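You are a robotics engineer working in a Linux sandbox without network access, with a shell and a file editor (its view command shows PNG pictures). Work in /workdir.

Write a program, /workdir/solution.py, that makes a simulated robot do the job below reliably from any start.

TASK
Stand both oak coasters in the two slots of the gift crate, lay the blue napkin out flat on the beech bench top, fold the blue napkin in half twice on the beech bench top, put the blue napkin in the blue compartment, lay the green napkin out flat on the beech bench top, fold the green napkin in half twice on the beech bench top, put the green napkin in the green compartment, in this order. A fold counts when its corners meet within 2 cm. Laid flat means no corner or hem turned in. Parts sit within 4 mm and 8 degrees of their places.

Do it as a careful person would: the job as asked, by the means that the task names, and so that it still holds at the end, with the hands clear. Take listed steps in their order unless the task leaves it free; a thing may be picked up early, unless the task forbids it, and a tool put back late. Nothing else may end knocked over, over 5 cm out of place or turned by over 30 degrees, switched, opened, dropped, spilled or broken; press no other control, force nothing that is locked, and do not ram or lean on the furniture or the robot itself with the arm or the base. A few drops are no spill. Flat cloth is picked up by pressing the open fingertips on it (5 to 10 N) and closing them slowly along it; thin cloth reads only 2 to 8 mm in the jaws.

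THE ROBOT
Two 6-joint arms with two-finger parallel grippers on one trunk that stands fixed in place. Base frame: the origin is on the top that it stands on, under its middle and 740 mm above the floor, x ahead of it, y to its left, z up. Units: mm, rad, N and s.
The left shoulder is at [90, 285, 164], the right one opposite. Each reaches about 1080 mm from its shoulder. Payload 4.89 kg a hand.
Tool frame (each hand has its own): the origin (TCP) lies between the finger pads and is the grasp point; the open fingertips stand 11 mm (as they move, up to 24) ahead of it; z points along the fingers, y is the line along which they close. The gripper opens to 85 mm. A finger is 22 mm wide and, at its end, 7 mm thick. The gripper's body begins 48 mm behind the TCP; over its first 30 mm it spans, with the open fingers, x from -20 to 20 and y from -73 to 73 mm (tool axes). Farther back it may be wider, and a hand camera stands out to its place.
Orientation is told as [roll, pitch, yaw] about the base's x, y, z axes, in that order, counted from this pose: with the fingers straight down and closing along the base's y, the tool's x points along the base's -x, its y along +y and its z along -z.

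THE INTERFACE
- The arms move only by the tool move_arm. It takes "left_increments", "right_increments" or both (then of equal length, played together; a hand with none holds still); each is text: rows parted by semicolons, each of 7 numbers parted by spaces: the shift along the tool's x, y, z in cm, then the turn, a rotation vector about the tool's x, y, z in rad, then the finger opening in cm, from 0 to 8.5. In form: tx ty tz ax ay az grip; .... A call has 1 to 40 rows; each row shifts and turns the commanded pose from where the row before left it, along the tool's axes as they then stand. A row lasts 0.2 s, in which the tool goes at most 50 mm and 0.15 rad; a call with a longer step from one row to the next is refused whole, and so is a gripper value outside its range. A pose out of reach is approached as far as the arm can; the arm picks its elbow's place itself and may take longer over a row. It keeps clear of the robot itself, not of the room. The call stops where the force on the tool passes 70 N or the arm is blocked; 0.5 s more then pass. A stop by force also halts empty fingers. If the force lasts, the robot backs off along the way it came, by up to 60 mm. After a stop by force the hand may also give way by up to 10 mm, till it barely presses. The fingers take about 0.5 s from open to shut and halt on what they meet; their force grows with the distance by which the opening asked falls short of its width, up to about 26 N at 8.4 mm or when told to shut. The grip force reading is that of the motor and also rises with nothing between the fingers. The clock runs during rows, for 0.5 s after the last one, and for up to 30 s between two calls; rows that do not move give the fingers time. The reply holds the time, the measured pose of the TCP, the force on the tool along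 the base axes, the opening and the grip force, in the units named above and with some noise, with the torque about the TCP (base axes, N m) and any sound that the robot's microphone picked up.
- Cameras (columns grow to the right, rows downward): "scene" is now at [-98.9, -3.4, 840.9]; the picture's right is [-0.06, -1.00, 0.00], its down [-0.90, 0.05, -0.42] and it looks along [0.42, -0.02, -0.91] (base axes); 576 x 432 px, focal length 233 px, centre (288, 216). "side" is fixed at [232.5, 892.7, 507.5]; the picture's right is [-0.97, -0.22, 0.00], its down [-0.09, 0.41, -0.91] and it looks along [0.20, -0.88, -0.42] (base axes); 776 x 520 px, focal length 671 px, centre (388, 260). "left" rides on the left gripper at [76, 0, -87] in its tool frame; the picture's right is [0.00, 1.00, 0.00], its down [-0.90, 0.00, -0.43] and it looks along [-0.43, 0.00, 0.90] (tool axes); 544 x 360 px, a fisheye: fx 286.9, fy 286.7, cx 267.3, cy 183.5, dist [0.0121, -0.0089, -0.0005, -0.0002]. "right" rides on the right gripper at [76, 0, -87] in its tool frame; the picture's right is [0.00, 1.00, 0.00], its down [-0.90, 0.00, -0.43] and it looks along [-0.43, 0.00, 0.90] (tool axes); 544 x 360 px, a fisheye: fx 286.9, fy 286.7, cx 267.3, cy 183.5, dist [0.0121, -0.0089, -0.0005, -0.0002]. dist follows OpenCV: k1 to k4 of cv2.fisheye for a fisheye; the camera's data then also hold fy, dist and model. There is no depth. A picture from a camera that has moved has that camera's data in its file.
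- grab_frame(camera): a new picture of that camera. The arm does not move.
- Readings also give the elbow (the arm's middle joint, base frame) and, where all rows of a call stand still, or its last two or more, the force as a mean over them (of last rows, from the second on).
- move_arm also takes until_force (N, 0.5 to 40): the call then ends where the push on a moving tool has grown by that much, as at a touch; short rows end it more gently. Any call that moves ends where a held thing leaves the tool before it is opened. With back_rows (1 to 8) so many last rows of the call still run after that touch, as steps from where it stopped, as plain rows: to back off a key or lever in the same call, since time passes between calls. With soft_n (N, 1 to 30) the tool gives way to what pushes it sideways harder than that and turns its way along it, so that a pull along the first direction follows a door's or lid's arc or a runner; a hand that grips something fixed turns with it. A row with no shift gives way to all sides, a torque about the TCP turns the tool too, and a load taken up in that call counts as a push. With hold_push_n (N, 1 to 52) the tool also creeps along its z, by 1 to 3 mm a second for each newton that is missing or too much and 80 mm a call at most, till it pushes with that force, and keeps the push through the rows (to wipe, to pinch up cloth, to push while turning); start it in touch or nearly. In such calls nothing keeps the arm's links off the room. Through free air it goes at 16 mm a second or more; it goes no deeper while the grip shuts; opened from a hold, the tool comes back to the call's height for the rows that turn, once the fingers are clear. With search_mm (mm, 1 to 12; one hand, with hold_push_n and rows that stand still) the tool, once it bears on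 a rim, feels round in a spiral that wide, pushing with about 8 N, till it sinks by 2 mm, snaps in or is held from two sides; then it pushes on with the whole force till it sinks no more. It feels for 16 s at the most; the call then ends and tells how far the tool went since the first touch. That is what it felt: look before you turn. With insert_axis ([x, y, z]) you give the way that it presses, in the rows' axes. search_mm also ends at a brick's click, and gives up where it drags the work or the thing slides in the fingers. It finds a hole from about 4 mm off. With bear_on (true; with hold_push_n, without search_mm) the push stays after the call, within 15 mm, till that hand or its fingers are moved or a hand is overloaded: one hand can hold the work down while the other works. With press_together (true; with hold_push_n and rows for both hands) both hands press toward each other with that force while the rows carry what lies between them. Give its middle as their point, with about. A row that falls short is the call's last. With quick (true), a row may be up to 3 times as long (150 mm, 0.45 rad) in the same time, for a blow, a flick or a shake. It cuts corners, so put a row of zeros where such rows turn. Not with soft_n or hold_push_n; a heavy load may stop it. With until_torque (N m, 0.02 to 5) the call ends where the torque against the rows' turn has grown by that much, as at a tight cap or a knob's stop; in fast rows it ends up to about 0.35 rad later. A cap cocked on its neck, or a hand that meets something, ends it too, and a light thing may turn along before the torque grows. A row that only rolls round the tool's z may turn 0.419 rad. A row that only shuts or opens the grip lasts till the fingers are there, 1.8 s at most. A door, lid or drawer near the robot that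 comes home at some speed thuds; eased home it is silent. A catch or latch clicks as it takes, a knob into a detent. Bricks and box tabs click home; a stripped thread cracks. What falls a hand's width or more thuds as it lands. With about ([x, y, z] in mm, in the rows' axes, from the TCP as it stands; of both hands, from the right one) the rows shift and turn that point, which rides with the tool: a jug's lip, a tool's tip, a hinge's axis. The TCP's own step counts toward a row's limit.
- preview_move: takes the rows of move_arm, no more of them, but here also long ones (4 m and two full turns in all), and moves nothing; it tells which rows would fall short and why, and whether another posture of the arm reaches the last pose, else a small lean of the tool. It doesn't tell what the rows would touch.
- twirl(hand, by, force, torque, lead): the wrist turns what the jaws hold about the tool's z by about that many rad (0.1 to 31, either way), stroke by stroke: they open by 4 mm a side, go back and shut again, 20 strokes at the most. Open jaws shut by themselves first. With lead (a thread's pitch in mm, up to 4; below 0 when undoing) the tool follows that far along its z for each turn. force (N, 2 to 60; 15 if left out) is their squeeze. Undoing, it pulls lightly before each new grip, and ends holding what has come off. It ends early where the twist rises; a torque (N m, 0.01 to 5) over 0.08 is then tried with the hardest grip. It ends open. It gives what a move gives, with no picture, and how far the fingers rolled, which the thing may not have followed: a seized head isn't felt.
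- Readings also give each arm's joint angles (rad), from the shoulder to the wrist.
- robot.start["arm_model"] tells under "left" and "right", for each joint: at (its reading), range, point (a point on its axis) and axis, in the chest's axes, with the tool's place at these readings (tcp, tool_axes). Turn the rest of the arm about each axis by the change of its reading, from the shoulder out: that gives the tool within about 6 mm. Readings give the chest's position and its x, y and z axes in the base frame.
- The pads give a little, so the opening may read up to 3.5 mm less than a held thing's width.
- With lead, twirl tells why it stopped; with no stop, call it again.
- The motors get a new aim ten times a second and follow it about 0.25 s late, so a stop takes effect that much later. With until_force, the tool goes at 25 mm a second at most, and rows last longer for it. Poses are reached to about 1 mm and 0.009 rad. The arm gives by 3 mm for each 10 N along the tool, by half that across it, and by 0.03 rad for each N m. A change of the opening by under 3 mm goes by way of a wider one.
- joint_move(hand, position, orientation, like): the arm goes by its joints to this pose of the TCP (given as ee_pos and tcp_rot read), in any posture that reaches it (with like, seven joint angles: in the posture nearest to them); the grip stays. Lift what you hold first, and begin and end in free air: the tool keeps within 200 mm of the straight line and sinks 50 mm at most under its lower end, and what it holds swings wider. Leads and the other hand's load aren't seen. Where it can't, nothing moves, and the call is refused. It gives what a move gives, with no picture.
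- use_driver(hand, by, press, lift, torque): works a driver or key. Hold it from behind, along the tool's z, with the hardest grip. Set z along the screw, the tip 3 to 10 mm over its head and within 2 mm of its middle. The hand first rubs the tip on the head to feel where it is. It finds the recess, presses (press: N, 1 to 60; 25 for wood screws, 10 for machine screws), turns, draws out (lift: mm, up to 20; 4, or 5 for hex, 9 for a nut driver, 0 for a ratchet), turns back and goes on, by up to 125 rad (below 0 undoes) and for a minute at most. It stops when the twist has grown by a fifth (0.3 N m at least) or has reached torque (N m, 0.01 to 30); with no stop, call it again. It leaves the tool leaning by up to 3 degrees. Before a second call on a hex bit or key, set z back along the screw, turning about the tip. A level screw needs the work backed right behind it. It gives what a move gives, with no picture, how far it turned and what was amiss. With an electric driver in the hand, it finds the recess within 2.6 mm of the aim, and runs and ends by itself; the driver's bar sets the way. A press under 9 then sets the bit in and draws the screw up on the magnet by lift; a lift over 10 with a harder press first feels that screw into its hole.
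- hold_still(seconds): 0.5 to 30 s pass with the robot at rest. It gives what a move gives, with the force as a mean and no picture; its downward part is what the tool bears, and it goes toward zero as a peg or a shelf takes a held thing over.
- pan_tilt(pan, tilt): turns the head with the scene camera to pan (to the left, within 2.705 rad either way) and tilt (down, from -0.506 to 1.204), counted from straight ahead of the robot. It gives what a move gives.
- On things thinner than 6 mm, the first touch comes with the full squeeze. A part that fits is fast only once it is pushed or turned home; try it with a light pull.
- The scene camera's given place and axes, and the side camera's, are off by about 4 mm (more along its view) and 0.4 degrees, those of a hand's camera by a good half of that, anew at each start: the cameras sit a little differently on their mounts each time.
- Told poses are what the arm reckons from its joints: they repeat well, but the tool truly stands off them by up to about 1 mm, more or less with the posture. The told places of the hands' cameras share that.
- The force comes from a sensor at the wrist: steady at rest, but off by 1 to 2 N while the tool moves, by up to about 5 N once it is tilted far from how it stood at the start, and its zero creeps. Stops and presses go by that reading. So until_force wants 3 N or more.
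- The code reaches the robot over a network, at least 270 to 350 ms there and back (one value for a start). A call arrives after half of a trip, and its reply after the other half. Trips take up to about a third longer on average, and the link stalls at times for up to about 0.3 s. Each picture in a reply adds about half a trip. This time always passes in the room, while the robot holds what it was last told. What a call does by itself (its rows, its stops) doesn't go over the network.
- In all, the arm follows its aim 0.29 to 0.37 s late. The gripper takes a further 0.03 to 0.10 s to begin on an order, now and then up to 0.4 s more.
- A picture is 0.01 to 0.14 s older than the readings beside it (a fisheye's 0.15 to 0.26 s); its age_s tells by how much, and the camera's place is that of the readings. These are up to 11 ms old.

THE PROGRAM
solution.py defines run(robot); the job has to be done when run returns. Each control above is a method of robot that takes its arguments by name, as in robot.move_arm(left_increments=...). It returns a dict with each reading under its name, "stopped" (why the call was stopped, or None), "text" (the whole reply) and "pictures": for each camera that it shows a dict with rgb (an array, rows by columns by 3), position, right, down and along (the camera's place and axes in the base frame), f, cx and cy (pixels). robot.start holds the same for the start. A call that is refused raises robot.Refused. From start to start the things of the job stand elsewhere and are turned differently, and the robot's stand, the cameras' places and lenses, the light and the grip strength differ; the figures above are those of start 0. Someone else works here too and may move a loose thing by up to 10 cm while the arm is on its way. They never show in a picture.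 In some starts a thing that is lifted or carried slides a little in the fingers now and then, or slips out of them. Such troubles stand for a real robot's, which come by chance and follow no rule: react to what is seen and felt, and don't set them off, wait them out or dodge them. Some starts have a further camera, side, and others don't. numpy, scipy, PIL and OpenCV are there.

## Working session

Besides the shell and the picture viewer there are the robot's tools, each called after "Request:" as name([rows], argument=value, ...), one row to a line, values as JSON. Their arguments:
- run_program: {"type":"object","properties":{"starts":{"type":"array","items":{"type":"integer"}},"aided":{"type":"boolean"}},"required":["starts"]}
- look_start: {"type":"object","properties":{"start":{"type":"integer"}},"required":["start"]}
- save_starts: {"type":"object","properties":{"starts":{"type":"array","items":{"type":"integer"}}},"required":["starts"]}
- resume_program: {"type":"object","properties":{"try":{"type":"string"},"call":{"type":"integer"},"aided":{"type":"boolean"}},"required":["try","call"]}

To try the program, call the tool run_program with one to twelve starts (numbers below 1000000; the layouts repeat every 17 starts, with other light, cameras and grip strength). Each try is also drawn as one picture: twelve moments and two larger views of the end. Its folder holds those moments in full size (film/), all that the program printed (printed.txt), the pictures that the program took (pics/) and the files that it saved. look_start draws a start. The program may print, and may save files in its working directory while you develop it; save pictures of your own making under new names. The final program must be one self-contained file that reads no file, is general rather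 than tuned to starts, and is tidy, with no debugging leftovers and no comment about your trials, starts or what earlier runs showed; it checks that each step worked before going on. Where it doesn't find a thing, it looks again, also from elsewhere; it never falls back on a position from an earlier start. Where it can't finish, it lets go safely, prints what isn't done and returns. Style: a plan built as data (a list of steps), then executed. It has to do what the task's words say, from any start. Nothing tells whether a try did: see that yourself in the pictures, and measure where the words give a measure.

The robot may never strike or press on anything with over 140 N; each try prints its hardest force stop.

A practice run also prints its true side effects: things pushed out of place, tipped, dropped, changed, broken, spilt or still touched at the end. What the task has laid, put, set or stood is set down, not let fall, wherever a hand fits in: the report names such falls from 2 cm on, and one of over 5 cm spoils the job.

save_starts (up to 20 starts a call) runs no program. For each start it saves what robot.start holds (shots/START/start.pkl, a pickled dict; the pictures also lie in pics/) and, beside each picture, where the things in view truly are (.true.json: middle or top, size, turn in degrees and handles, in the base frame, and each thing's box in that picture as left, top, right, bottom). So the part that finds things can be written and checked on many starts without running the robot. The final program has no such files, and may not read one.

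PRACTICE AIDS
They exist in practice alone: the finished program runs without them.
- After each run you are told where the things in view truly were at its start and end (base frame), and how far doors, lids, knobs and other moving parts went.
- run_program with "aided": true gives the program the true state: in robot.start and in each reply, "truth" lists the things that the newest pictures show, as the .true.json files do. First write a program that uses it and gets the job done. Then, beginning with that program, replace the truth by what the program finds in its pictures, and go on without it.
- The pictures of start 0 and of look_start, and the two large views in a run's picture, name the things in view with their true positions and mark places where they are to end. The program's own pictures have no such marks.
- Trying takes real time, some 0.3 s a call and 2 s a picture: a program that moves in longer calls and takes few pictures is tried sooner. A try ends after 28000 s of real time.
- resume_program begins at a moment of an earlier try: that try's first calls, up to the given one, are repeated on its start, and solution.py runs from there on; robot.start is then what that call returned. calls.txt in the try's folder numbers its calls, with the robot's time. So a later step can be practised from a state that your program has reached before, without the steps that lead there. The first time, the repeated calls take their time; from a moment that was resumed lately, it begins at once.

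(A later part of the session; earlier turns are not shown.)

```bash
cd /workdir; ls runs/047_start96 runs/047_start96/snaps | head -80
```

```text
runs/047_start96:
calls.txt
change_blue_39.npy
change_green_74.npy
film
film.png
log.txt
pics
printed.txt
snaps
solution.py

runs/047_start96/snaps:
001_searchcrate_scene.json
001_searchcrate_scene.png
002_lookatcrate_left.json
002_lookatcrate_left.png
003_lookatcrate_left.json
003_lookatcrate_left.png
004_lookatcrate_left.json
004_lookatcrate_left.png
005_notebackgrounds_left.json
005_notebackgrounds_left.png
006_notebackgrounds_right.json
006_notebackgrounds_right.png
007_lookat_right.json
007_lookat_right.png
008_lookat_right.json
008_lookat_right.png
009_scan_left.json
009_scan_left.png
010_scan_left.json
010_scan_left.png
011_scan_left.json
011_scan_left.png
012_scan_left.json
012_scan_left.png
013_scan_left.json
013_scan_left.png
014_scan_left.json
014_scan_left.png
015_lookat_left.json
015_lookat_left.png
016_lookat_left.json
016_lookat_left.png
017_lookat_left.json
017_lookat_left.png
018_lookat_left.json
018_lookat_left.png
019_lookat_left.json
019_lookat_left.png
020_lookat_left.json
020_lookat_left.png
021_lookat_left.json
021_lookat_left.png
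022_lookat_left.json
022_lookat_left.png
023_lookat_left.json
023_lookat_left.png
024_lookat_left.json
024_lookat_left.png
025_lookat_left.json
025_lookat_left.png
026_lookat_left.json
026_lookat_left.png
027_gripped_left.json
027_gripped_left.png
028_raised_left.json
028_raised_left.png
029_landed_left.json
029_landed_left.png
030_lookat_left.json
030_lookat_left.png
031_lookat_left.json
031_lookat_left.png
032_lookat_left.json
032_lookat_left.png
033_lookat_left.json
033_lookat_left.png
034_lookat_left.json
```

```bash
cd /workdir && python3 tools/rel.py 047 halved,turned,ironed,stowed | cut -c1-220; cat tools/rel.py
```

```text
96b  |halv N 3,5,2 F -1,0,3 |turn -50,-3,18 -40,4,13 0,-1,1 g53 |iron 9,-6,2 3,1,4 1,-1,1 g11 |stow -1,-1,6 -1,2,6 -2,0,1 g6
96g  |halv N -42,29,1 F -36,13,9 |turn -89,-5,-2 -118,16,8 -39,2,9 g119 |iron -46,-9,8 -54,13,25 -38,-1,8 g61 |stow -57,-16,12 -1,3,3 -36,-6,14 g60
97b  |halv N 6,-6,4 F 2,1,9 |turn -27,15,22 2,10,16 3,0,6 g38 |iron -1,10,13 8,10,12 3,0,4 g18 |stow -23,2,13 -12,3,12 -8,-5,8 g26
97g  |halv N 6,-1,5 F -1,1,14 |turn -19,4,16 -2,-3,7 3,2,6 g25 |iron -9,2,21 0,-2,12 0,1,9 g23 |stow -30,5,0 -45,39,-11 -21,20,-11 g61
98b  |halv N 4,2,4 F 1,13,2 |turn -81,11,4 -69,-1,6 0,9,2 g82 |iron -6,-2,15 7,-11,0 1,8,0 g22 |stow -24,-20,14 -13,-21,0 -19,-5,1 g34
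98g  |halv N 17,9,3 F 7,-34,11 |turn -47,-18,30 -17,-19,11 12,-30,10 g63 |iron -4,-15,14 -10,-10,3 14,-31,9 g35 |stow -22,18,9 -21,11,0 -4,2,16 g30
99b  |halv N -10,31,1 F -11,-4,3 !stopped in row 15 (rig
100b  |halv N 10,1,4 F 10,14,-3 |turn -52,11,23 -11,4,-3 6,11,0 g62 |iron 0,8,21 -2,-1,0 1,13,7 g23 |stow -1,-9,11 -6,-8,3 -2,10,11 g20
100g  |halv N 3,-1,9 F -2,3,0 |turn -35,-5,15 -4,-4,12 -2,2,0 g38 |iron -27,-1,13 -1,-3,7 -1,3,0 g30 |stow -21,-9,15 -1,-10,9 -2,2,0 g27
101b  |halv N 4,-3,1 F 4,2,5 |turn -65,17,18 -49,4,5 5,3,1 g73 |iron -5,11,21 -24,3,13 5,2,2 g31 |stow -33,-5,8 -26,-8,9 -9,-3,-1 g34
101g  |halv N 11,-1,8 F -8,-17,7 |turn -59,0,19 -39,1,19 -7,-18,7 g62 |iron 2,-11,16 -7,-3,14 -5,-17,8 g20 |stow -15,-8,15 -20,-4,12 -16,-18,6 g25
102b  |halv N 3,1,4 F -1,2,10 |turn -101,21,25 -66,-1,17 -1,0,4 g106 |iron -24,18,29 8,3,12 -1,-1,0 g42 |stow 19,-4,14 23,-8,0 -6,-2,0 g30
102g  |halv N 15,3,2 F 7,0,0 |turn -56,-4,14 -33,3,12 7,0,0 g65 |iron 2,-10,17 3,0,6 8,0,0 g21 |stow -6,-5,13 -5,-2,7 -3,2,1 g15
103b  |halv N 3,1,1 F -1,0,10 |turn -25,-2,15 -8,0,12 -2,-1,7 g29 |iron -22,-1,15 -7,0,12 -1,-2,6 g27 |stow -47,-4,15 -24,-4,13 -6,4,10 g49
103g  |halv N 3,1,0 F -6,-5,15 |turn -84,-8,3 -71,2,6 -7,-5,15 g84 |iron -9,12,10 -2,12,13 -3,-1,1 g18 |stow -4,1,8 8,-2,12 -4,0,1 g16
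104b  |halv N 8,-11,1 F 8,-2,0 |turn -145,42,0 -66,0,8 8,-1,0 g159 |iron -120,75,4 2,-5,10 8,-2,0 g149 |stow -149,32,16 -3,4,11 3,5,2 g155
104g  |halv N 9,2,-2 F 4,-2,0 |turn -59,-3,16 -22,1,14 4,-2,0 g65 |iron 1,3,8 -2,8,8 2,-2,0 g13 |stow -3,1,8 -4,4,8 -2,-2,0 g10
105b  |halv N 17,-18,1 F 6,-10,-7 |turn -22,-1,17 -13,-16,12 6,-8,-2 g35 |iron -5,2,14 -2,-6,11 6,-8,-1 g21 |stow -24,15,10 -19,7,9 -16,12,-3 g30
105g  |halv N 2,18,3 F -12,7,14 |turn -72,5,12 -50,18,7 -8,6,14 g73 |iron -19,7,5 -2,15,8 -6,6,12 g21 |stow -26,-4,4 -17,8,8 -11,9,15 g27
106b  |halv N 8,3,8 F 9,2,0 |turn -74,-1,5 -58,-1,6 10,0,0 g84 |iron -1,-9,18 -14,-4,9 10,0,1 g26 |stow -32,7,8 -19,8,-2 -15,19,-5 g34
106g  |halv N 6,-11,18 F -3,0,18 |turn -75,6,5 -60,3,16 -7,2,19 g75 |iron 1,9,10 6,7,5 0,7,4 g13 |stow -18,8,5 -3,4,1 -17,5,4 g20
107b  |halv N 3,-1,3 F -5,0,1 |turn -128,77,14 -10,0,4 -4,0,0 g150 |iron -104,104,9 -10,0,4 -5,-1,0 g147 |stow -124,94,23 -14,0,3 -5,0,1 g157
import sys,re,glob,numpy as np
# rel.py run tag,tag,...: corners NB,NT,FT relative to FB, for each napkin
tags=sys.argv[2].split(',')
for d in sorted(glob.glob('/workdir/runs/%s_*'%sys.argv[1]),key=lambda d:int(d.split('start')[1])):
    line=''
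    for l in open(d+'/log.txt'):
        if l.startswith('VAR'):
            if '|' in line: print(line)
            line=d.split('start')[1]+l[4]+' '+(re.sub(r"[{}' ]|\.0|'inset': \d+|'hem_tip': \d+",'',l[l.index('{'):].strip()) if len(sys.argv)>3 else '')
        m=re.match(r'T ([a-z ]+) (\[\[.*\]\]) gap (\d+) open (\S+) (\S+)',l)
        if l.startswith('TROUBLE') and '|' in line: line+=' !'+l[8:30].strip()
        if m and m[1] in tags:
            c=np.array(eval(m[2])); f=lambda v:','.join(str(int(x)) for x in v)
            if m[1] in('halved','gripped','raised'): line+=' |%s N %s F %s'%(m[1][:4],f(c[1]-c[0]),f(c[3]-c[2]))+(' o%s/%s'%(m[4],m[5]) if m[1]!='halved' else '')
            else: line+=' |%s %s %s %s g%s'%(m[1][:4],f(c[0]-c[2]),f(c[1]-c[2]),f(c[3]-c[2]),m[3])
    if '|' in line: print(line)
```

```bash
cd /workdir && sed -n 262,280p src/napkin.py; python3 tools/rel.py 047 quartered,regripped,lifted,lowered,stowed | cut -c1-250; cat exp/e43.py; cat exp/var.json
```

```text
        self.arms.move(at(0.6, 62, lean / 3), at(0.88, 34, lean), at(1, land, lean), step=12)
        tell(self.arms, "landed", list(starts)[:1])  #dev
        self.arms.holding.clear()
        self.arms.move(at(1, land + 2, lean, 8), at(1, land + 4, lean, 18), at(1, land + 36, lean, 18, 36 * lean), step=6)
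        self.arms.route({hand: self.arms.aim[hand].but(z=130) for hand in starts})

    def carry_into(self, hand, start, end):
        """Lifts a folded napkin by the edge that is pinched and draws it over the crate's rim on to the floor."""
        def at(grip, back, height, gap=0.0):
            return {hand: fingers_at(grip, grip.inward * back, height, gap)}

        self.arms.move(at(start, 3, 25), at(start, 25, 80), at(start, 45, 135), step=12)
        tell(self.arms, "lifted", [hand])  #dev
        self.arms.route(at(start, 60, 215), at(end, 165, 215), at(end, 165, 150), step=30)
        self.arms.move(*[at(end, *point) for point in ((160, 110), (80, 90), (35, 48), (10, 22), (0, FLOOR_TOP + 7))], step=12)
        tell(self.arms, "lowered", [hand])  #dev
        self.unpinch({hand: end}, BITE - 6, slide=1.0, level=FLOOR_TOP + 2)

    def set_down(self):
96b  |quar 7,-5,3 3,1,4 1,-1,1 g9 |regr 6,-5,3 3,1,4 1,-1,1 g8 |lift 18,3,6 17,2,5 10,4,5 g19 |lowe 0,-1,7 -1,2,6 -1,0,1 g7 |stow -1,-1,6 -1,2,6 -2,0,1 g6
96g  |quar -16,-19,15 -1,19,38 -7,-3,15 g47 |regr -15,-23,14 0,13,38 -5,-8,14 g46 |lift 27,-14,54 19,7,3 17,-4,36 g62 |lowe -58,-14,13 -2,2,4 -38,-6,14 g61 |stow -57,-16,12 -1,3,3 -36,-6,14 g60
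97b  |quar 2,7,12 8,9,12 3,-1,4 g17 |regr 4,8,11 9,10,11 2,-1,5 g17 |lift 36,-8,33 33,-6,21 17,-8,14 g49 |lowe -23,1,14 -12,2,12 -9,-6,8 g27 |stow -23,2,13 -12,3,12 -8,-5,8 g26
97g  |quar -13,11,46 3,8,41 0,0,13 g49 |regr -12,10,45 1,8,39 0,0,10 g48 |lift 64,-2,38 41,21,34 23,8,17 g74 |lowe -23,-20,24 -42,39,-9 -18,20,-9 g70 |stow -30,5,0 -45,39,-11 -21,20,-11 g61
98b  |quar 2,-5,13 7,-10,0 1,9,0 g20 |regr 0,-2,12 8,-8,0 0,8,0 g18 |lift 26,-28,31 18,-29,19 4,-9,20 g49 |lowe -26,-20,14 -15,-22,0 -19,-5,1 g36 |stow -24,-20,14 -13,-21,0 -19,-5,1 g34
98g  |quar -3,-13,13 -9,-9,2 -1,-33,13 g35 |regr -3,-12,12 -9,-8,3 -1,-32,14 g35 |lift 50,24,21 40,20,20 54,6,1 g59 |lowe -19,15,9 -22,11,0 -8,2,22 g28 |stow -22,18,9 -21,11,0 -4,2,16 g30
100b  |quar -59,3,6 1,-6,37 0,31,16 g68 |regr -52,9,9 0,-8,34 0,31,17 g60 |lift 31,-6,6 20,-8,11 13,21,5 g32 |lowe -1,-9,11 -7,-8,3 -3,9,11 g19 |stow -1,-9,11 -6,-8,3 -2,10,11 g20
100g  |quar -24,-1,13 -1,-3,4 -1,2,0 g27 |regr -21,-2,12 0,-4,5 -1,2,0 g24 |lift 22,5,35 13,5,12 5,7,5 g42 |lowe -22,-11,14 -1,-10,7 -2,1,0 g28 |stow -21,-9,15 -1,-10,9 -2,2,0 g27
101b  |quar -8,11,24 -24,3,14 4,3,1 g31 |regr -7,11,25 -24,4,17 4,2,1 g32 |lift 36,-10,39 23,-13,28 16,0,8 g54 |lowe -33,-4,8 -26,-7,11 -9,-3,1 g34 |stow -33,-5,8 -26,-8,9 -9,-3,-1 g34
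101g  |quar 1,-7,16 -7,-2,14 -6,-15,8 g18 |regr 0,-8,16 -7,-3,14 -6,-16,8 g19 |lift 20,-2,17 16,-4,18 3,-15,16 g26 |lowe -16,-7,14 -22,-4,11 -18,-18,5 g26 |stow -15,-8,15 -20,-4,12 -16,-18,6 g25
102b  |quar -44,1,4 -20,-6,22 0,0,0 g44 |regr -43,2,7 -14,-6,30 0,-1,1 g44 |lift 24,-5,-16 17,-8,-20 12,0,6 g29 |lowe 20,-3,14 23,-8,0 -6,-1,0 g30 |stow 19,-4,14 23,-8,0 -6,-2,0 g30
102g  |quar 11,-5,15 4,0,5 9,0,1 g19 |regr 9,-6,15 4,-1,5 9,0,1 g18 |lift 22,3,12 18,4,12 7,5,5 g25 |lowe -6,-5,14 -6,-2,7 -3,2,1 g16 |stow -6,-5,13 -5,-2,7 -3,2,1 g15
103b  |quar -21,-2,15 -7,0,12 -1,-1,6 g26 |regr -28,-2,15 -8,0,12 -2,-1,7 g32 |lift 32,-15,48 21,-13,21 14,0,3 g60 |lowe -48,-4,15 -23,-5,12 -5,3,10 g50 |stow -47,-4,15 -24,-4,13 -6,4,10 g49
103g  |quar -8,14,8 0,13,8 -2,-1,1 g18 |regr -6,12,8 0,12,10 -2,-1,1 g16 |lift 31,1,9 30,-5,-1 16,-3,8 g32 |lowe -1,1,9 8,-2,12 -4,-1,1 g16 |stow -4,1,8 8,-2,12 -4,0,1 g16
104b  |quar -122,78,3 3,-4,10 8,-1,0 g152 |regr -105,40,40 3,-4,10 8,1,1 g126 |lift 27,22,158 34,-9,5 25,-1,-1 g162 |lowe -113,38,50 -3,4,11 3,5,4 g129 |stow -149,32,16 -3,4,11 3,5,2 g155
104g  |quar 1,6,8 -1,8,7 1,-3,0 g13 |regr 1,6,9 0,8,8 1,-3,0 g14 |lift 17,9,10 16,11,10 3,1,5 g22 |lowe -3,1,7 -3,4,6 -2,-2,0 g9 |stow -3,1,8 -4,4,8 -2,-2,0 g10
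105b  |quar -4,3,14 -1,-4,10 6,-8,-1 g21 |regr -2,4,14 1,-2,10 8,-5,0 g19 |lift 26,21,35 25,7,25 -4,17,19 g48 |lowe -24,15,10 -19,7,9 -17,12,-3 g30 |stow -24,15,10 -19,7,9 -16,12,-3 g30
105g  |quar -20,5,5 -3,15,8 -6,6,12 g21 |regr -20,3,5 -3,15,8 -6,6,12 g21 |lift 27,-15,34 36,-6,24 31,-1,10 g46 |lowe -27,-5,3 -18,8,7 -11,8,15 g28 |stow -26,-4,4 -17,8,8 -11,9,15 g27
106b  |quar 3,-7,13 -15,-5,8 10,0,1 g26 |regr 2,-7,13 -15,-4,7 11,0,1 g27 |lift 38,12,38 19,15,26 14,24,20 g55 |lowe -30,5,10 -18,8,-2 -14,19,-5 g32 |stow -32,7,8 -19,8,-2 -15,19,-5 g34
106g  |quar 8,16,5 13,13,0 0,7,3 g19 |regr 8,15,4 13,12,0 0,7,2 g18 |lift 31,19,19 28,16,6 24,11,21 g41 |lowe -13,8,5 0,3,1 -14,5,4 g16 |stow -18,8,5 -3,4,1 -17,5,4 g20
107b  |quar -109,100,10 -9,0,4 -4,0,0 g148 |regr -86,99,31 -9,-1,4 -4,-1,0 g135 |lift 12,80,141 13,-9,18 9,-2,8 g163 |lowe -103,93,32 -15,0,3 -5,0,1 g142 |stow -124,94,23 -14,0,3 -5,0,1 g157
BASE = dict(shots=True, bite=30.0, toward=0.0, press3=9.0, drop=1.4, home=75.0, feel=True, peek=False,
            into=[(165, 150), (160, 110), (80, 90), (35, 48), (10, 22)])
def order_corners(arms):
    c = true_corners(arms); ORDER[0] = [0, 1, 2, 3]
def run(robot):
    robot = Counting(robot); VAR.update(BASE)
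    V = json.load(open("/workdir/exp/var.json")); VAR.update(V); VAR.update(V["runs"][str(run_no())]); log("VAR", V["runs"][str(run_no())])
    arms, bench, moves, nap, act = setup(robot, True)
    try:
        src = open("/workdir/runs/%s_start%d/log.txt" % (VAR["from"], start_no())).read()
        e = [float(x) for x in re.search(r"camera error \[(.*?)\]", src)[1].split()]
        bench.camera_error = np.array([-e[0], e[1], 0.0])
        nap = Napkin(moves, VAR["colour"]); nap.handled = True; COLOUR[0] = VAR["colour"] + " napkin"
        nap.seen()
        was = np.array(eval(re.findall(r"T quartered (\S+)", src)[VAR["colour"] == "green"]), float); c = true_corners(arms)
        ORDER[0] = list(min(__import__("itertools").permutations(range(4)), key=lambda p: np.abs(c[list(p)] - was).sum()))
        tell(arms, "quartered")
        try: nap.stow()
        except Trouble as e: log("TROUBLE", e); arms.park()
        bench.look_at_crate(); tell(arms, "stowed")
    except Exception: log("CRASH", traceback.format_exc()[-900:]); print("crash")
{"from":"042","colour":"blue","runs":{"44":{"bite":21,"drop":1.4},"45":{"bite":30,"drop":2.6},"46":{"bite":43,"drop":2.2}}}
```

```bash
cd /workdir && cat tools/slid.py; python3 tools/slid.py 047 | cut -c1-200; grep -H "ACT put\|ACT iron\|ACT fold again" runs/047_start{97,98,101,103,105,106}/log.txt | cut -c6-100
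```

```text
import sys,re,glob,numpy as np
f=lambda v:','.join('%d'%round(x) for x in v)
for d in sorted(glob.glob('/workdir/runs/%s_*'%sys.argv[1]),key=lambda d:int(d.split('start')[1])):
    naps=[]
    for l in open(d+'/log.txt'):
        if l.startswith('VAR'): naps.append(dict(name=d.split('start')[1]+l[4]))
        m=re.match(r'T ([a-z ]+) (\[\[.*\]\]) gap (\d+) open (\S+) (\S+)',l)
        if m: naps[-1][m[1]]=np.array(eval(m[2]),float); naps[-1]['o'+m[1]]=min(float(m[4]),float(m[5]))
        if l.startswith('pinched'): naps[-1]['pin']=[float(x) for x in re.search(r'\[(.*?)\]',l)[1].split(',')]; naps[-1]['f']=re.search(r' f(\[.*?\])',l)[1]
        if l.startswith('seen') and 'stowed' not in naps[-1] and 'regripped' not in naps[-1]: naps[-1]['q']=np.array(eval(re.search(r'quad (\[\[.*?\]\])',l)[1]))
    for n in naps:
        if 'stowed' not in n: continue
        q=n['q']; near=np.sort(q[:,0])[:2]
        rel=lambda c:(c-c[2])[[0,1,3],0]
        print(n['name'],'o',n['oregripped'],'f',n['f'],'near edge',near,'FB',f(n['quartered'][2]),'FB-near',round(n['quartered'][2,0]-near.mean()),'slid',f((n['regripped']-n['quartered'])[2,:2]),'change NB,NT,FT',f(rel(n['stowed'])-rel(n['quartered'])),'lift FB z',round(n['lifted'][2,2]),'min',round(n['lifted'][:,2].min()))
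96b o 6.8 f [-3, 1, 8] near edge [240 250] FB 368,76,1 FB-near 123 slid 4,-2 change NB,NT,FT -8,-4,-3 lift FB z 38 min 38
96g o 7.5 f [-3, -1, 9] near edge [248 305] FB 385,-63,5 FB-near 108 slid 0,0 change NB,NT,FT -41,0,-29 lift FB z 28 min 28
97b o 6.8 f [-2, 1, 6] near edge [209 220] FB 328,-88,1 FB-near 114 slid 4,1 change NB,NT,FT -25,-20,-11 lift FB z 16 min 16
97g o 10.8 f [-4, 0, 8] near edge [264 294] FB 384,69,1 FB-near 105 slid 1,1 change NB,NT,FT -17,-48,-21 lift FB z 17 min 17
98b o 2.9 f [-1, -1, 8] near edge [209 218] FB 324,-71,1 FB-near 110 slid 11,11 change NB,NT,FT -26,-20,-20 lift FB z 21 min 21
98g o 4.3 f [-2, 0, 8] near edge [262 262] FB 385,90,1 FB-near 123 slid 0,0 change NB,NT,FT -19,-12,-3 lift FB z 38 min 38
100b o 8.0 f [-2, -1, 8] near edge [270 296] FB 386,-79,1 FB-near 103 slid 0,-1 change NB,NT,FT 58,-7,-2 lift FB z 46 min 46
100g o 8.0 f [-2, 0, 8] near edge [226 234] FB 355,76,1 FB-near 125 slid 11,-5 change NB,NT,FT 3,0,-1 lift FB z 19 min 19
101b o 2.3 f [-2, 0, 7] near edge [248 251] FB 370,-94,1 FB-near 120 slid -2,-3 change NB,NT,FT -25,-2,-13 lift FB z 19 min 19
101g o 7.2 f [-2, -2, 9] near edge [248 253] FB 373,74,1 FB-near 122 slid 4,1 change NB,NT,FT -16,-13,-10 lift FB z 36 min 36
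102b o 4.3 f [-1, 1, 8] near edge [269 287] FB 386,-75,1 FB-near 108 slid 0,0 change NB,NT,FT 63,43,-6 lift FB z 51 min 31
102g o 7.3 f [-2, 0, 8] near edge [243 244] FB 358,75,1 FB-near 114 slid 5,0 change NB,NT,FT -17,-9,-12 lift FB z 36 min 36
103b o 9.2 f [-2, 0, 8] near edge [248 250] FB 374,-77,1 FB-near 125 slid 11,1 change NB,NT,FT -26,-17,-5 lift FB z 26 min 26
103g o 6.7 f [-4, 1, 8] near edge [246 257] FB 371,70,1 FB-near 120 slid 6,1 change NB,NT,FT 4,8,-2 lift FB z 38 min 37
104b o 6.8 f [-2, 1, 8] near edge [214 241] FB 341,-81,1 FB-near 114 slid 21,17 change NB,NT,FT -27,-6,-5 lift FB z 16 min 15
104g o 7.3 f [-2, 0, 7] near edge [255 261] FB 383,73,1 FB-near 125 slid 0,1 change NB,NT,FT -4,-3,-3 lift FB z 34 min 34
105b o 4.0 f [-2, -1, 8] near edge [215 218] FB 341,82,3 FB-near 124 slid -9,7 change NB,NT,FT -20,-18,-22 lift FB z 35 min 35
105g o 6.8 f [-2, 0, 8] near edge [231 259] FB 363,-90,1 FB-near 118 slid 6,2 change NB,NT,FT -6,-14,-5 lift FB z 22 min 22
106b o 4.8 f [-2, 1, 8] near edge [237 239] FB 356,76,2 FB-near 118 slid 6,-4 change NB,NT,FT -35,-4,-25 lift FB z 22 min 22
106g o 8.4 f [-3, 0, 8] near edge [236 238] FB 350,65,1 FB-near 113 slid 7,0 change NB,NT,FT -26,-16,-17 lift FB z 21 min 21
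107b o 10.5 f [-2, 0, 8] near edge [222 230] FB 350,-79,1 FB-near 124 slid 5,-2 change NB,NT,FT -15,-5,-1 lift FB z 20 min 20
047_start97/log.txt:ACT fold again napkin t 219.1 call 85
047_start97/log.txt:ACT iron napkin t 248.7 call 99
047_start97/log.txt:ACT iron corner napkin t 269.9 call 108
047_start97/log.txt:ACT put napkin t 288.9 call 117
047_start97/log.txt:ACT fold again napkin t 544.9 call 213
047_start97/log.txt:ACT iron napkin t 576.5 call 227
047_start97/log.txt:ACT iron corner napkin t 597.5 call 236
047_start97/log.txt:ACT put napkin t 617.7 call 245
047_start98/log.txt:ACT fold again napkin t 230.7 call 85
047_start98/log.txt:ACT iron napkin t 257.8 call 97
047_start98/log.txt:ACT iron corner napkin t 276.7 call 104
047_start98/log.txt:ACT put napkin t 294.2 call 111
047_start98/log.txt:ACT fold again napkin t 642.2 call 244
047_start98/log.txt:ACT iron napkin t 671.8 call 258
047_start98/log.txt:ACT iron corner napkin t 692.7 call 267
047_start98/log.txt:ACT put napkin t 712.2 call 276
047_start101/log.txt:ACT fold again napkin t 251.6 call 96
047_start101/log.txt:ACT iron napkin t 278.8 call 108
047_start101/log.txt:ACT iron corner napkin t 299.5 call 117
047_start101/log.txt:ACT put napkin t 318.2 call 126
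047_start101/log.txt:ACT fold again napkin t 651.0 call 242
047_start101/log.txt:ACT iron napkin t 680.5 call 256
047_start101/log.txt:ACT iron corner napkin t 701.1 call 265
047_start101/log.txt:ACT put napkin t 720.5 call 274
047_start103/log.txt:ACT fold again napkin t 223.1 call 85
047_start103/log.txt:ACT iron napkin t 253.2 call 99
047_start103/log.txt:ACT iron corner napkin t 275.3 call 108
047_start103/log.txt:ACT put napkin t 294.3 call 117
047_start103/log.txt:ACT fold again napkin t 534.9 call 211
047_start103/log.txt:ACT iron napkin t 564.1 call 225
047_start103/log.txt:ACT iron corner napkin t 585.1 call 234
047_start103/log.txt:ACT put napkin t 604.7 call 243
047_start105/log.txt:ACT fold again napkin t 311.1 call 116
047_start105/log.txt:ACT iron napkin t 337.4 call 128
047_start105/log.txt:ACT iron corner napkin t 358.3 call 137
047_start105/log.txt:ACT put napkin t 377.4 call 146
047_start105/log.txt:ACT fold again napkin t 689.4 call 270
047_start105/log.txt:ACT iron napkin t 717.7 call 284
047_start105/log.txt:ACT iron corner napkin t 737.9 call 293
047_start105/log.txt:ACT put napkin t 757.0 call 302
047_start106/log.txt:ACT fold again napkin t 267.1 call 100
047_start106/log.txt:ACT iron napkin t 296.0 call 114
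047_start106/log.txt:ACT iron corner napkin t 317.0 call 123
047_start106/log.txt:ACT put napkin t 336.3 call 132
047_start106/log.txt:ACT fold again napkin t 591.8 call 233
047_start106/log.txt:ACT iron napkin t 620.4 call 247
047_start106/log.txt:ACT iron corner napkin t 641.2 call 256
047_start106/log.txt:ACT put napkin t 660.6 call 265
```

```bash
cd /workdir && cat tools/land.py; python3 tools/land.py 047 | cut -c1-220; grep -n "open hand\|camera error\|T halved\|T flat" runs/047_start{96,103,97}/log.txt | cut -c1-200
```

```text
import sys,re,glob,numpy as np
# land.py run: for each napkin, vision error of the open corners and how the far corner moved
f=lambda v:','.join('%d'%round(x) for x in v)
for d in sorted(glob.glob('/workdir/runs/%s_*'%sys.argv[1]),key=lambda d:int(d.split('start')[1])):
    naps=[]
    for l in open(d+'/log.txt'):
        if l.startswith('VAR'): naps.append(dict(name=d.split('start')[1]+l[4]))
        m=re.match(r'T ([a-z ]+) (\[\[.*\]\]) gap (\d+) open (\S+) (\S+)',l)
        if m: naps[-1][m[1]]=np.array(eval(m[2]),float); naps[-1]['o'+m[1]]=m[4]+'/'+m[5]
        if l.startswith('open hand'): naps[-1]['s']=1 if 'left' in l else -1
        if l.startswith('near'): naps[-1]['seen']=np.array([float(x) for x in re.findall(r'-?\d+\.\d*',l)]).reshape(4,2)
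        if l.startswith('pinched') and 'T flat' not in l and 'flat' in naps[-1] and 'halved' not in naps[-1]: naps[-1]['o1']=re.findall(r' o(\S+)',l)
    for n in naps:
        if 'ironed' not in n: continue
        S=np.array([1,n['s']]); h=n['halved'][:,:2]; v=n['seen']
        line='%s s%+d o1 %s w %d %d len %d| seenN-trueN %s seenF-trueF %s | far moved'%(n['name'],n['s'],'/'.join(n['o1']),np.linalg.norm(v[0]-v[1]),np.linalg.norm(v[2]-v[3]),np.linalg.norm(v[0]-v[2]),f((v[0]-h[:2].mean(0))*S),f((v[2]-h[2:].mean(0))*S))
        for t in('landed','turned','ironed'): line+=' '+f((n[t][2,:2]-h[2])*S)
        c=n['ironed'][:,:2]; line+=' | err %s | stow o %s'%(f((c[:2].mean(0)-c[2:].mean(0))*S),n.get('oregripped'))
        print(line)
96b s+1 o1 2.0/1.7 w 127 125 len 255| seenN-trueN 1,3 seenF-trueF 3,2 | far moved 1,1 1,1 11,6 | err 6,-2 | stow o 85.3/6.8
96g s-1 o1 2.0/1.7 w 126 121 len 239| seenN-trueN 13,25 seenF-trueF 21,8 | far moved 21,-4 21,-4 39,-7 | err -31,-2 | stow o 7.5/85.3
97b s-1 o1 1.5/2.0 w 121 124 len 251| seenN-trueN 0,1 seenF-trueF -2,1 | far moved -4,6 -5,6 -7,10 | err 2,-10 | stow o 84.5/6.8
97g s+1 o1 2.0/2.0 w 122 124 len 258| seenN-trueN 0,0 seenF-trueF 3,1 | far moved 5,2 5,2 23,0 | err -4,0 | stow o 10.8/83.2
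98b s-1 o1 4.3/2.0 w 119 121 len 253| seenN-trueN 1,1 seenF-trueF 0,9 | far moved 2,2 2,3 -2,-6 | err 0,10 | stow o 84.7/2.9
98g s+1 o1 2.0/9.9 w 123 137 len 252| seenN-trueN -6,0 seenF-trueF -4,14 | far moved 0,6 0,8 3,10 | err -14,3 | stow o 4.3/84.4
100b s-1 o1 1.5/2.0 w 125 121 len 263| seenN-trueN -6,-2 seenF-trueF 3,9 | far moved 3,5 4,6 18,-5 | err -2,3 | stow o 84.3/8.0
100g s+1 o1 1.5/1.5 w 124 125 len 254| seenN-trueN -1,0 seenF-trueF -3,0 | far moved -3,4 -3,5 -6,5 | err -14,-4 | stow o 8.0/82.8
101b s-1 o1 1.5/1.5 w 120 121 len 253| seenN-trueN 3,1 seenF-trueF 0,-1 | far moved 4,2 5,2 32,4 | err -17,-6 | stow o 84.4/2.3
101g s+1 o1 1.5/1.9 w 119 119 len 252| seenN-trueN -1,-3 seenF-trueF 6,6 | far moved 6,2 6,2 11,2 | err 0,2 | stow o 7.2/84.0
102b s-1 o1 1.9/1.9 w 121 128 len 261| seenN-trueN 0,1 seenF-trueF 6,3 | far moved 0,2 0,2 3,3 | err -8,-11 | stow o 85.3/4.3
102g s+1 o1 1.6/1.9 w 125 123 len 263| seenN-trueN -5,2 seenF-trueF 5,2 | far moved 0,5 0,5 3,7 | err -2,-5 | stow o 7.3/84.5
103b s-1 o1 2.1/2.1 w 123 121 len 251| seenN-trueN 1,2 seenF-trueF -2,1 | far moved 3,1 3,1 26,2 | err -14,0 | stow o 82.7/9.2
103g s+1 o1 3.6/4.8 w 114 123 len 255| seenN-trueN 2,-2 seenF-trueF 4,0 | far moved 4,0 4,0 2,-6 | err -4,12 | stow o 6.7/85.3
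104b s-1 o1 3.1/2.1 w 117 123 len 259| seenN-trueN -2,2 seenF-trueF 1,-2 | far moved 4,-3 4,-3 1,3 | err -63,-36 | stow o 84.5/6.8
104g s+1 o1 4.4/1.6 w 121 121 len 255| seenN-trueN -2,0 seenF-trueF 0,-1 | far moved 4,2 4,3 23,0 | err -2,6 | stow o 7.3/84.5
105b s+1 o1 2.3/2.3 w 124 122 len 257| seenN-trueN -10,9 seenF-trueF 0,6 | far moved 1,1 2,2 3,3 | err -6,2 | stow o 85.2/4.0
105g s-1 o1 2.0/2.0 w 127 123 len 256| seenN-trueN -3,9 seenF-trueF 4,2 | far moved 0,3 0,3 -5,14 | err -8,-8 | stow o 6.8/84.4
106b s+1 o1 2.0/2.0 w 123 123 len 260| seenN-trueN -2,2 seenF-trueF 5,0 | far moved -5,5 -7,7 -7,11 | err -12,-6 | stow o 84.4/4.8
106g s+1 o1 2.0/2.0 w 122 126 len 256| seenN-trueN 0,2 seenF-trueF 7,5 | far moved 4,-3 3,-3 -6,-4 | err 4,4 | stow o 8.4/84.8
107b s-1 o1 2.1/1.7 w 126 124 len 254| seenN-trueN -2,0 seenF-trueF -1,0 | far moved -4,2 -4,2 -4,4 | err -54,-52 | stow o 85.3/10.5
runs/047_start96/log.txt:4:camera error [ 0.2 -2.3]
runs/047_start96/log.txt:41:T flat [[102,-193,1],[103,60,1],[353,-195,2],[354,59,2]] gap 357 open 83.6 83.6
runs/047_start96/log.txt:42:open hand left
runs/047_start96/log.txt:48:T halved [[100,71,1],[103,76,3],[356,71,1],[355,71,4]] gap 256 open 84.7 85.3
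runs/047_start96/log.txt:108:T flat [[111,166,14],[83,-38,4],[342,185,4],[318,-45,12]] gap 342 open 83.6 84.0
runs/047_start96/log.txt:109:open hand right
runs/047_start96/log.txt:115:T halved [[116,-67,1],[74,-38,2],[345,-69,6],[309,-56,15]] gap 273 open 85.3 85.3
runs/047_start103/log.txt:4:camera error [-2.8 -1.3]
runs/047_start103/log.txt:27:T flat [[101,199,1],[96,-51,1],[357,189,1],[347,-64,9]] gap 360 open 84.0 83.6
runs/047_start103/log.txt:28:open hand right
runs/047_start103/log.txt:34:T halved [[91,-66,1],[94,-65,2],[348,-75,1],[347,-75,11]] gap 257 open 83.6 83.2
runs/047_start103/log.txt:89:T flat [[122,-176,1],[120,67,1],[375,-171,1],[371,78,13]] gap 356 open 84.8 84.0
runs/047_start103/log.txt:90:open hand left
runs/047_start103/log.txt:96:T halved [[113,61,1],[116,62,1],[370,77,2],[364,72,17]] gap 257 open 85.3 84.8
runs/047_start97/log.txt:4:camera error [1.5 0.5]
runs/047_start97/log.txt:27:T flat [[104,199,1],[93,-50,6],[354,180,1],[342,-73,5]] gap 361 open 84.0 85.1
runs/047_start97/log.txt:28:open hand right
runs/047_start97/log.txt:34:T halved [[81,-53,1],[87,-59,5],[336,-80,3],[338,-79,12]] gap 259 open 83.2 83.6
runs/047_start97/log.txt:89:T flat [[102,-185,1],[107,60,6],[357,-187,1],[362,66,13]] gap 362 open 83.2 83.6
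runs/047_start97/log.txt:90:open hand left
runs/047_start97/log.txt:96:T halved [[102,71,1],[108,70,6],[361,70,1],[360,71,15]] gap 259 open 85.1 85.1
```

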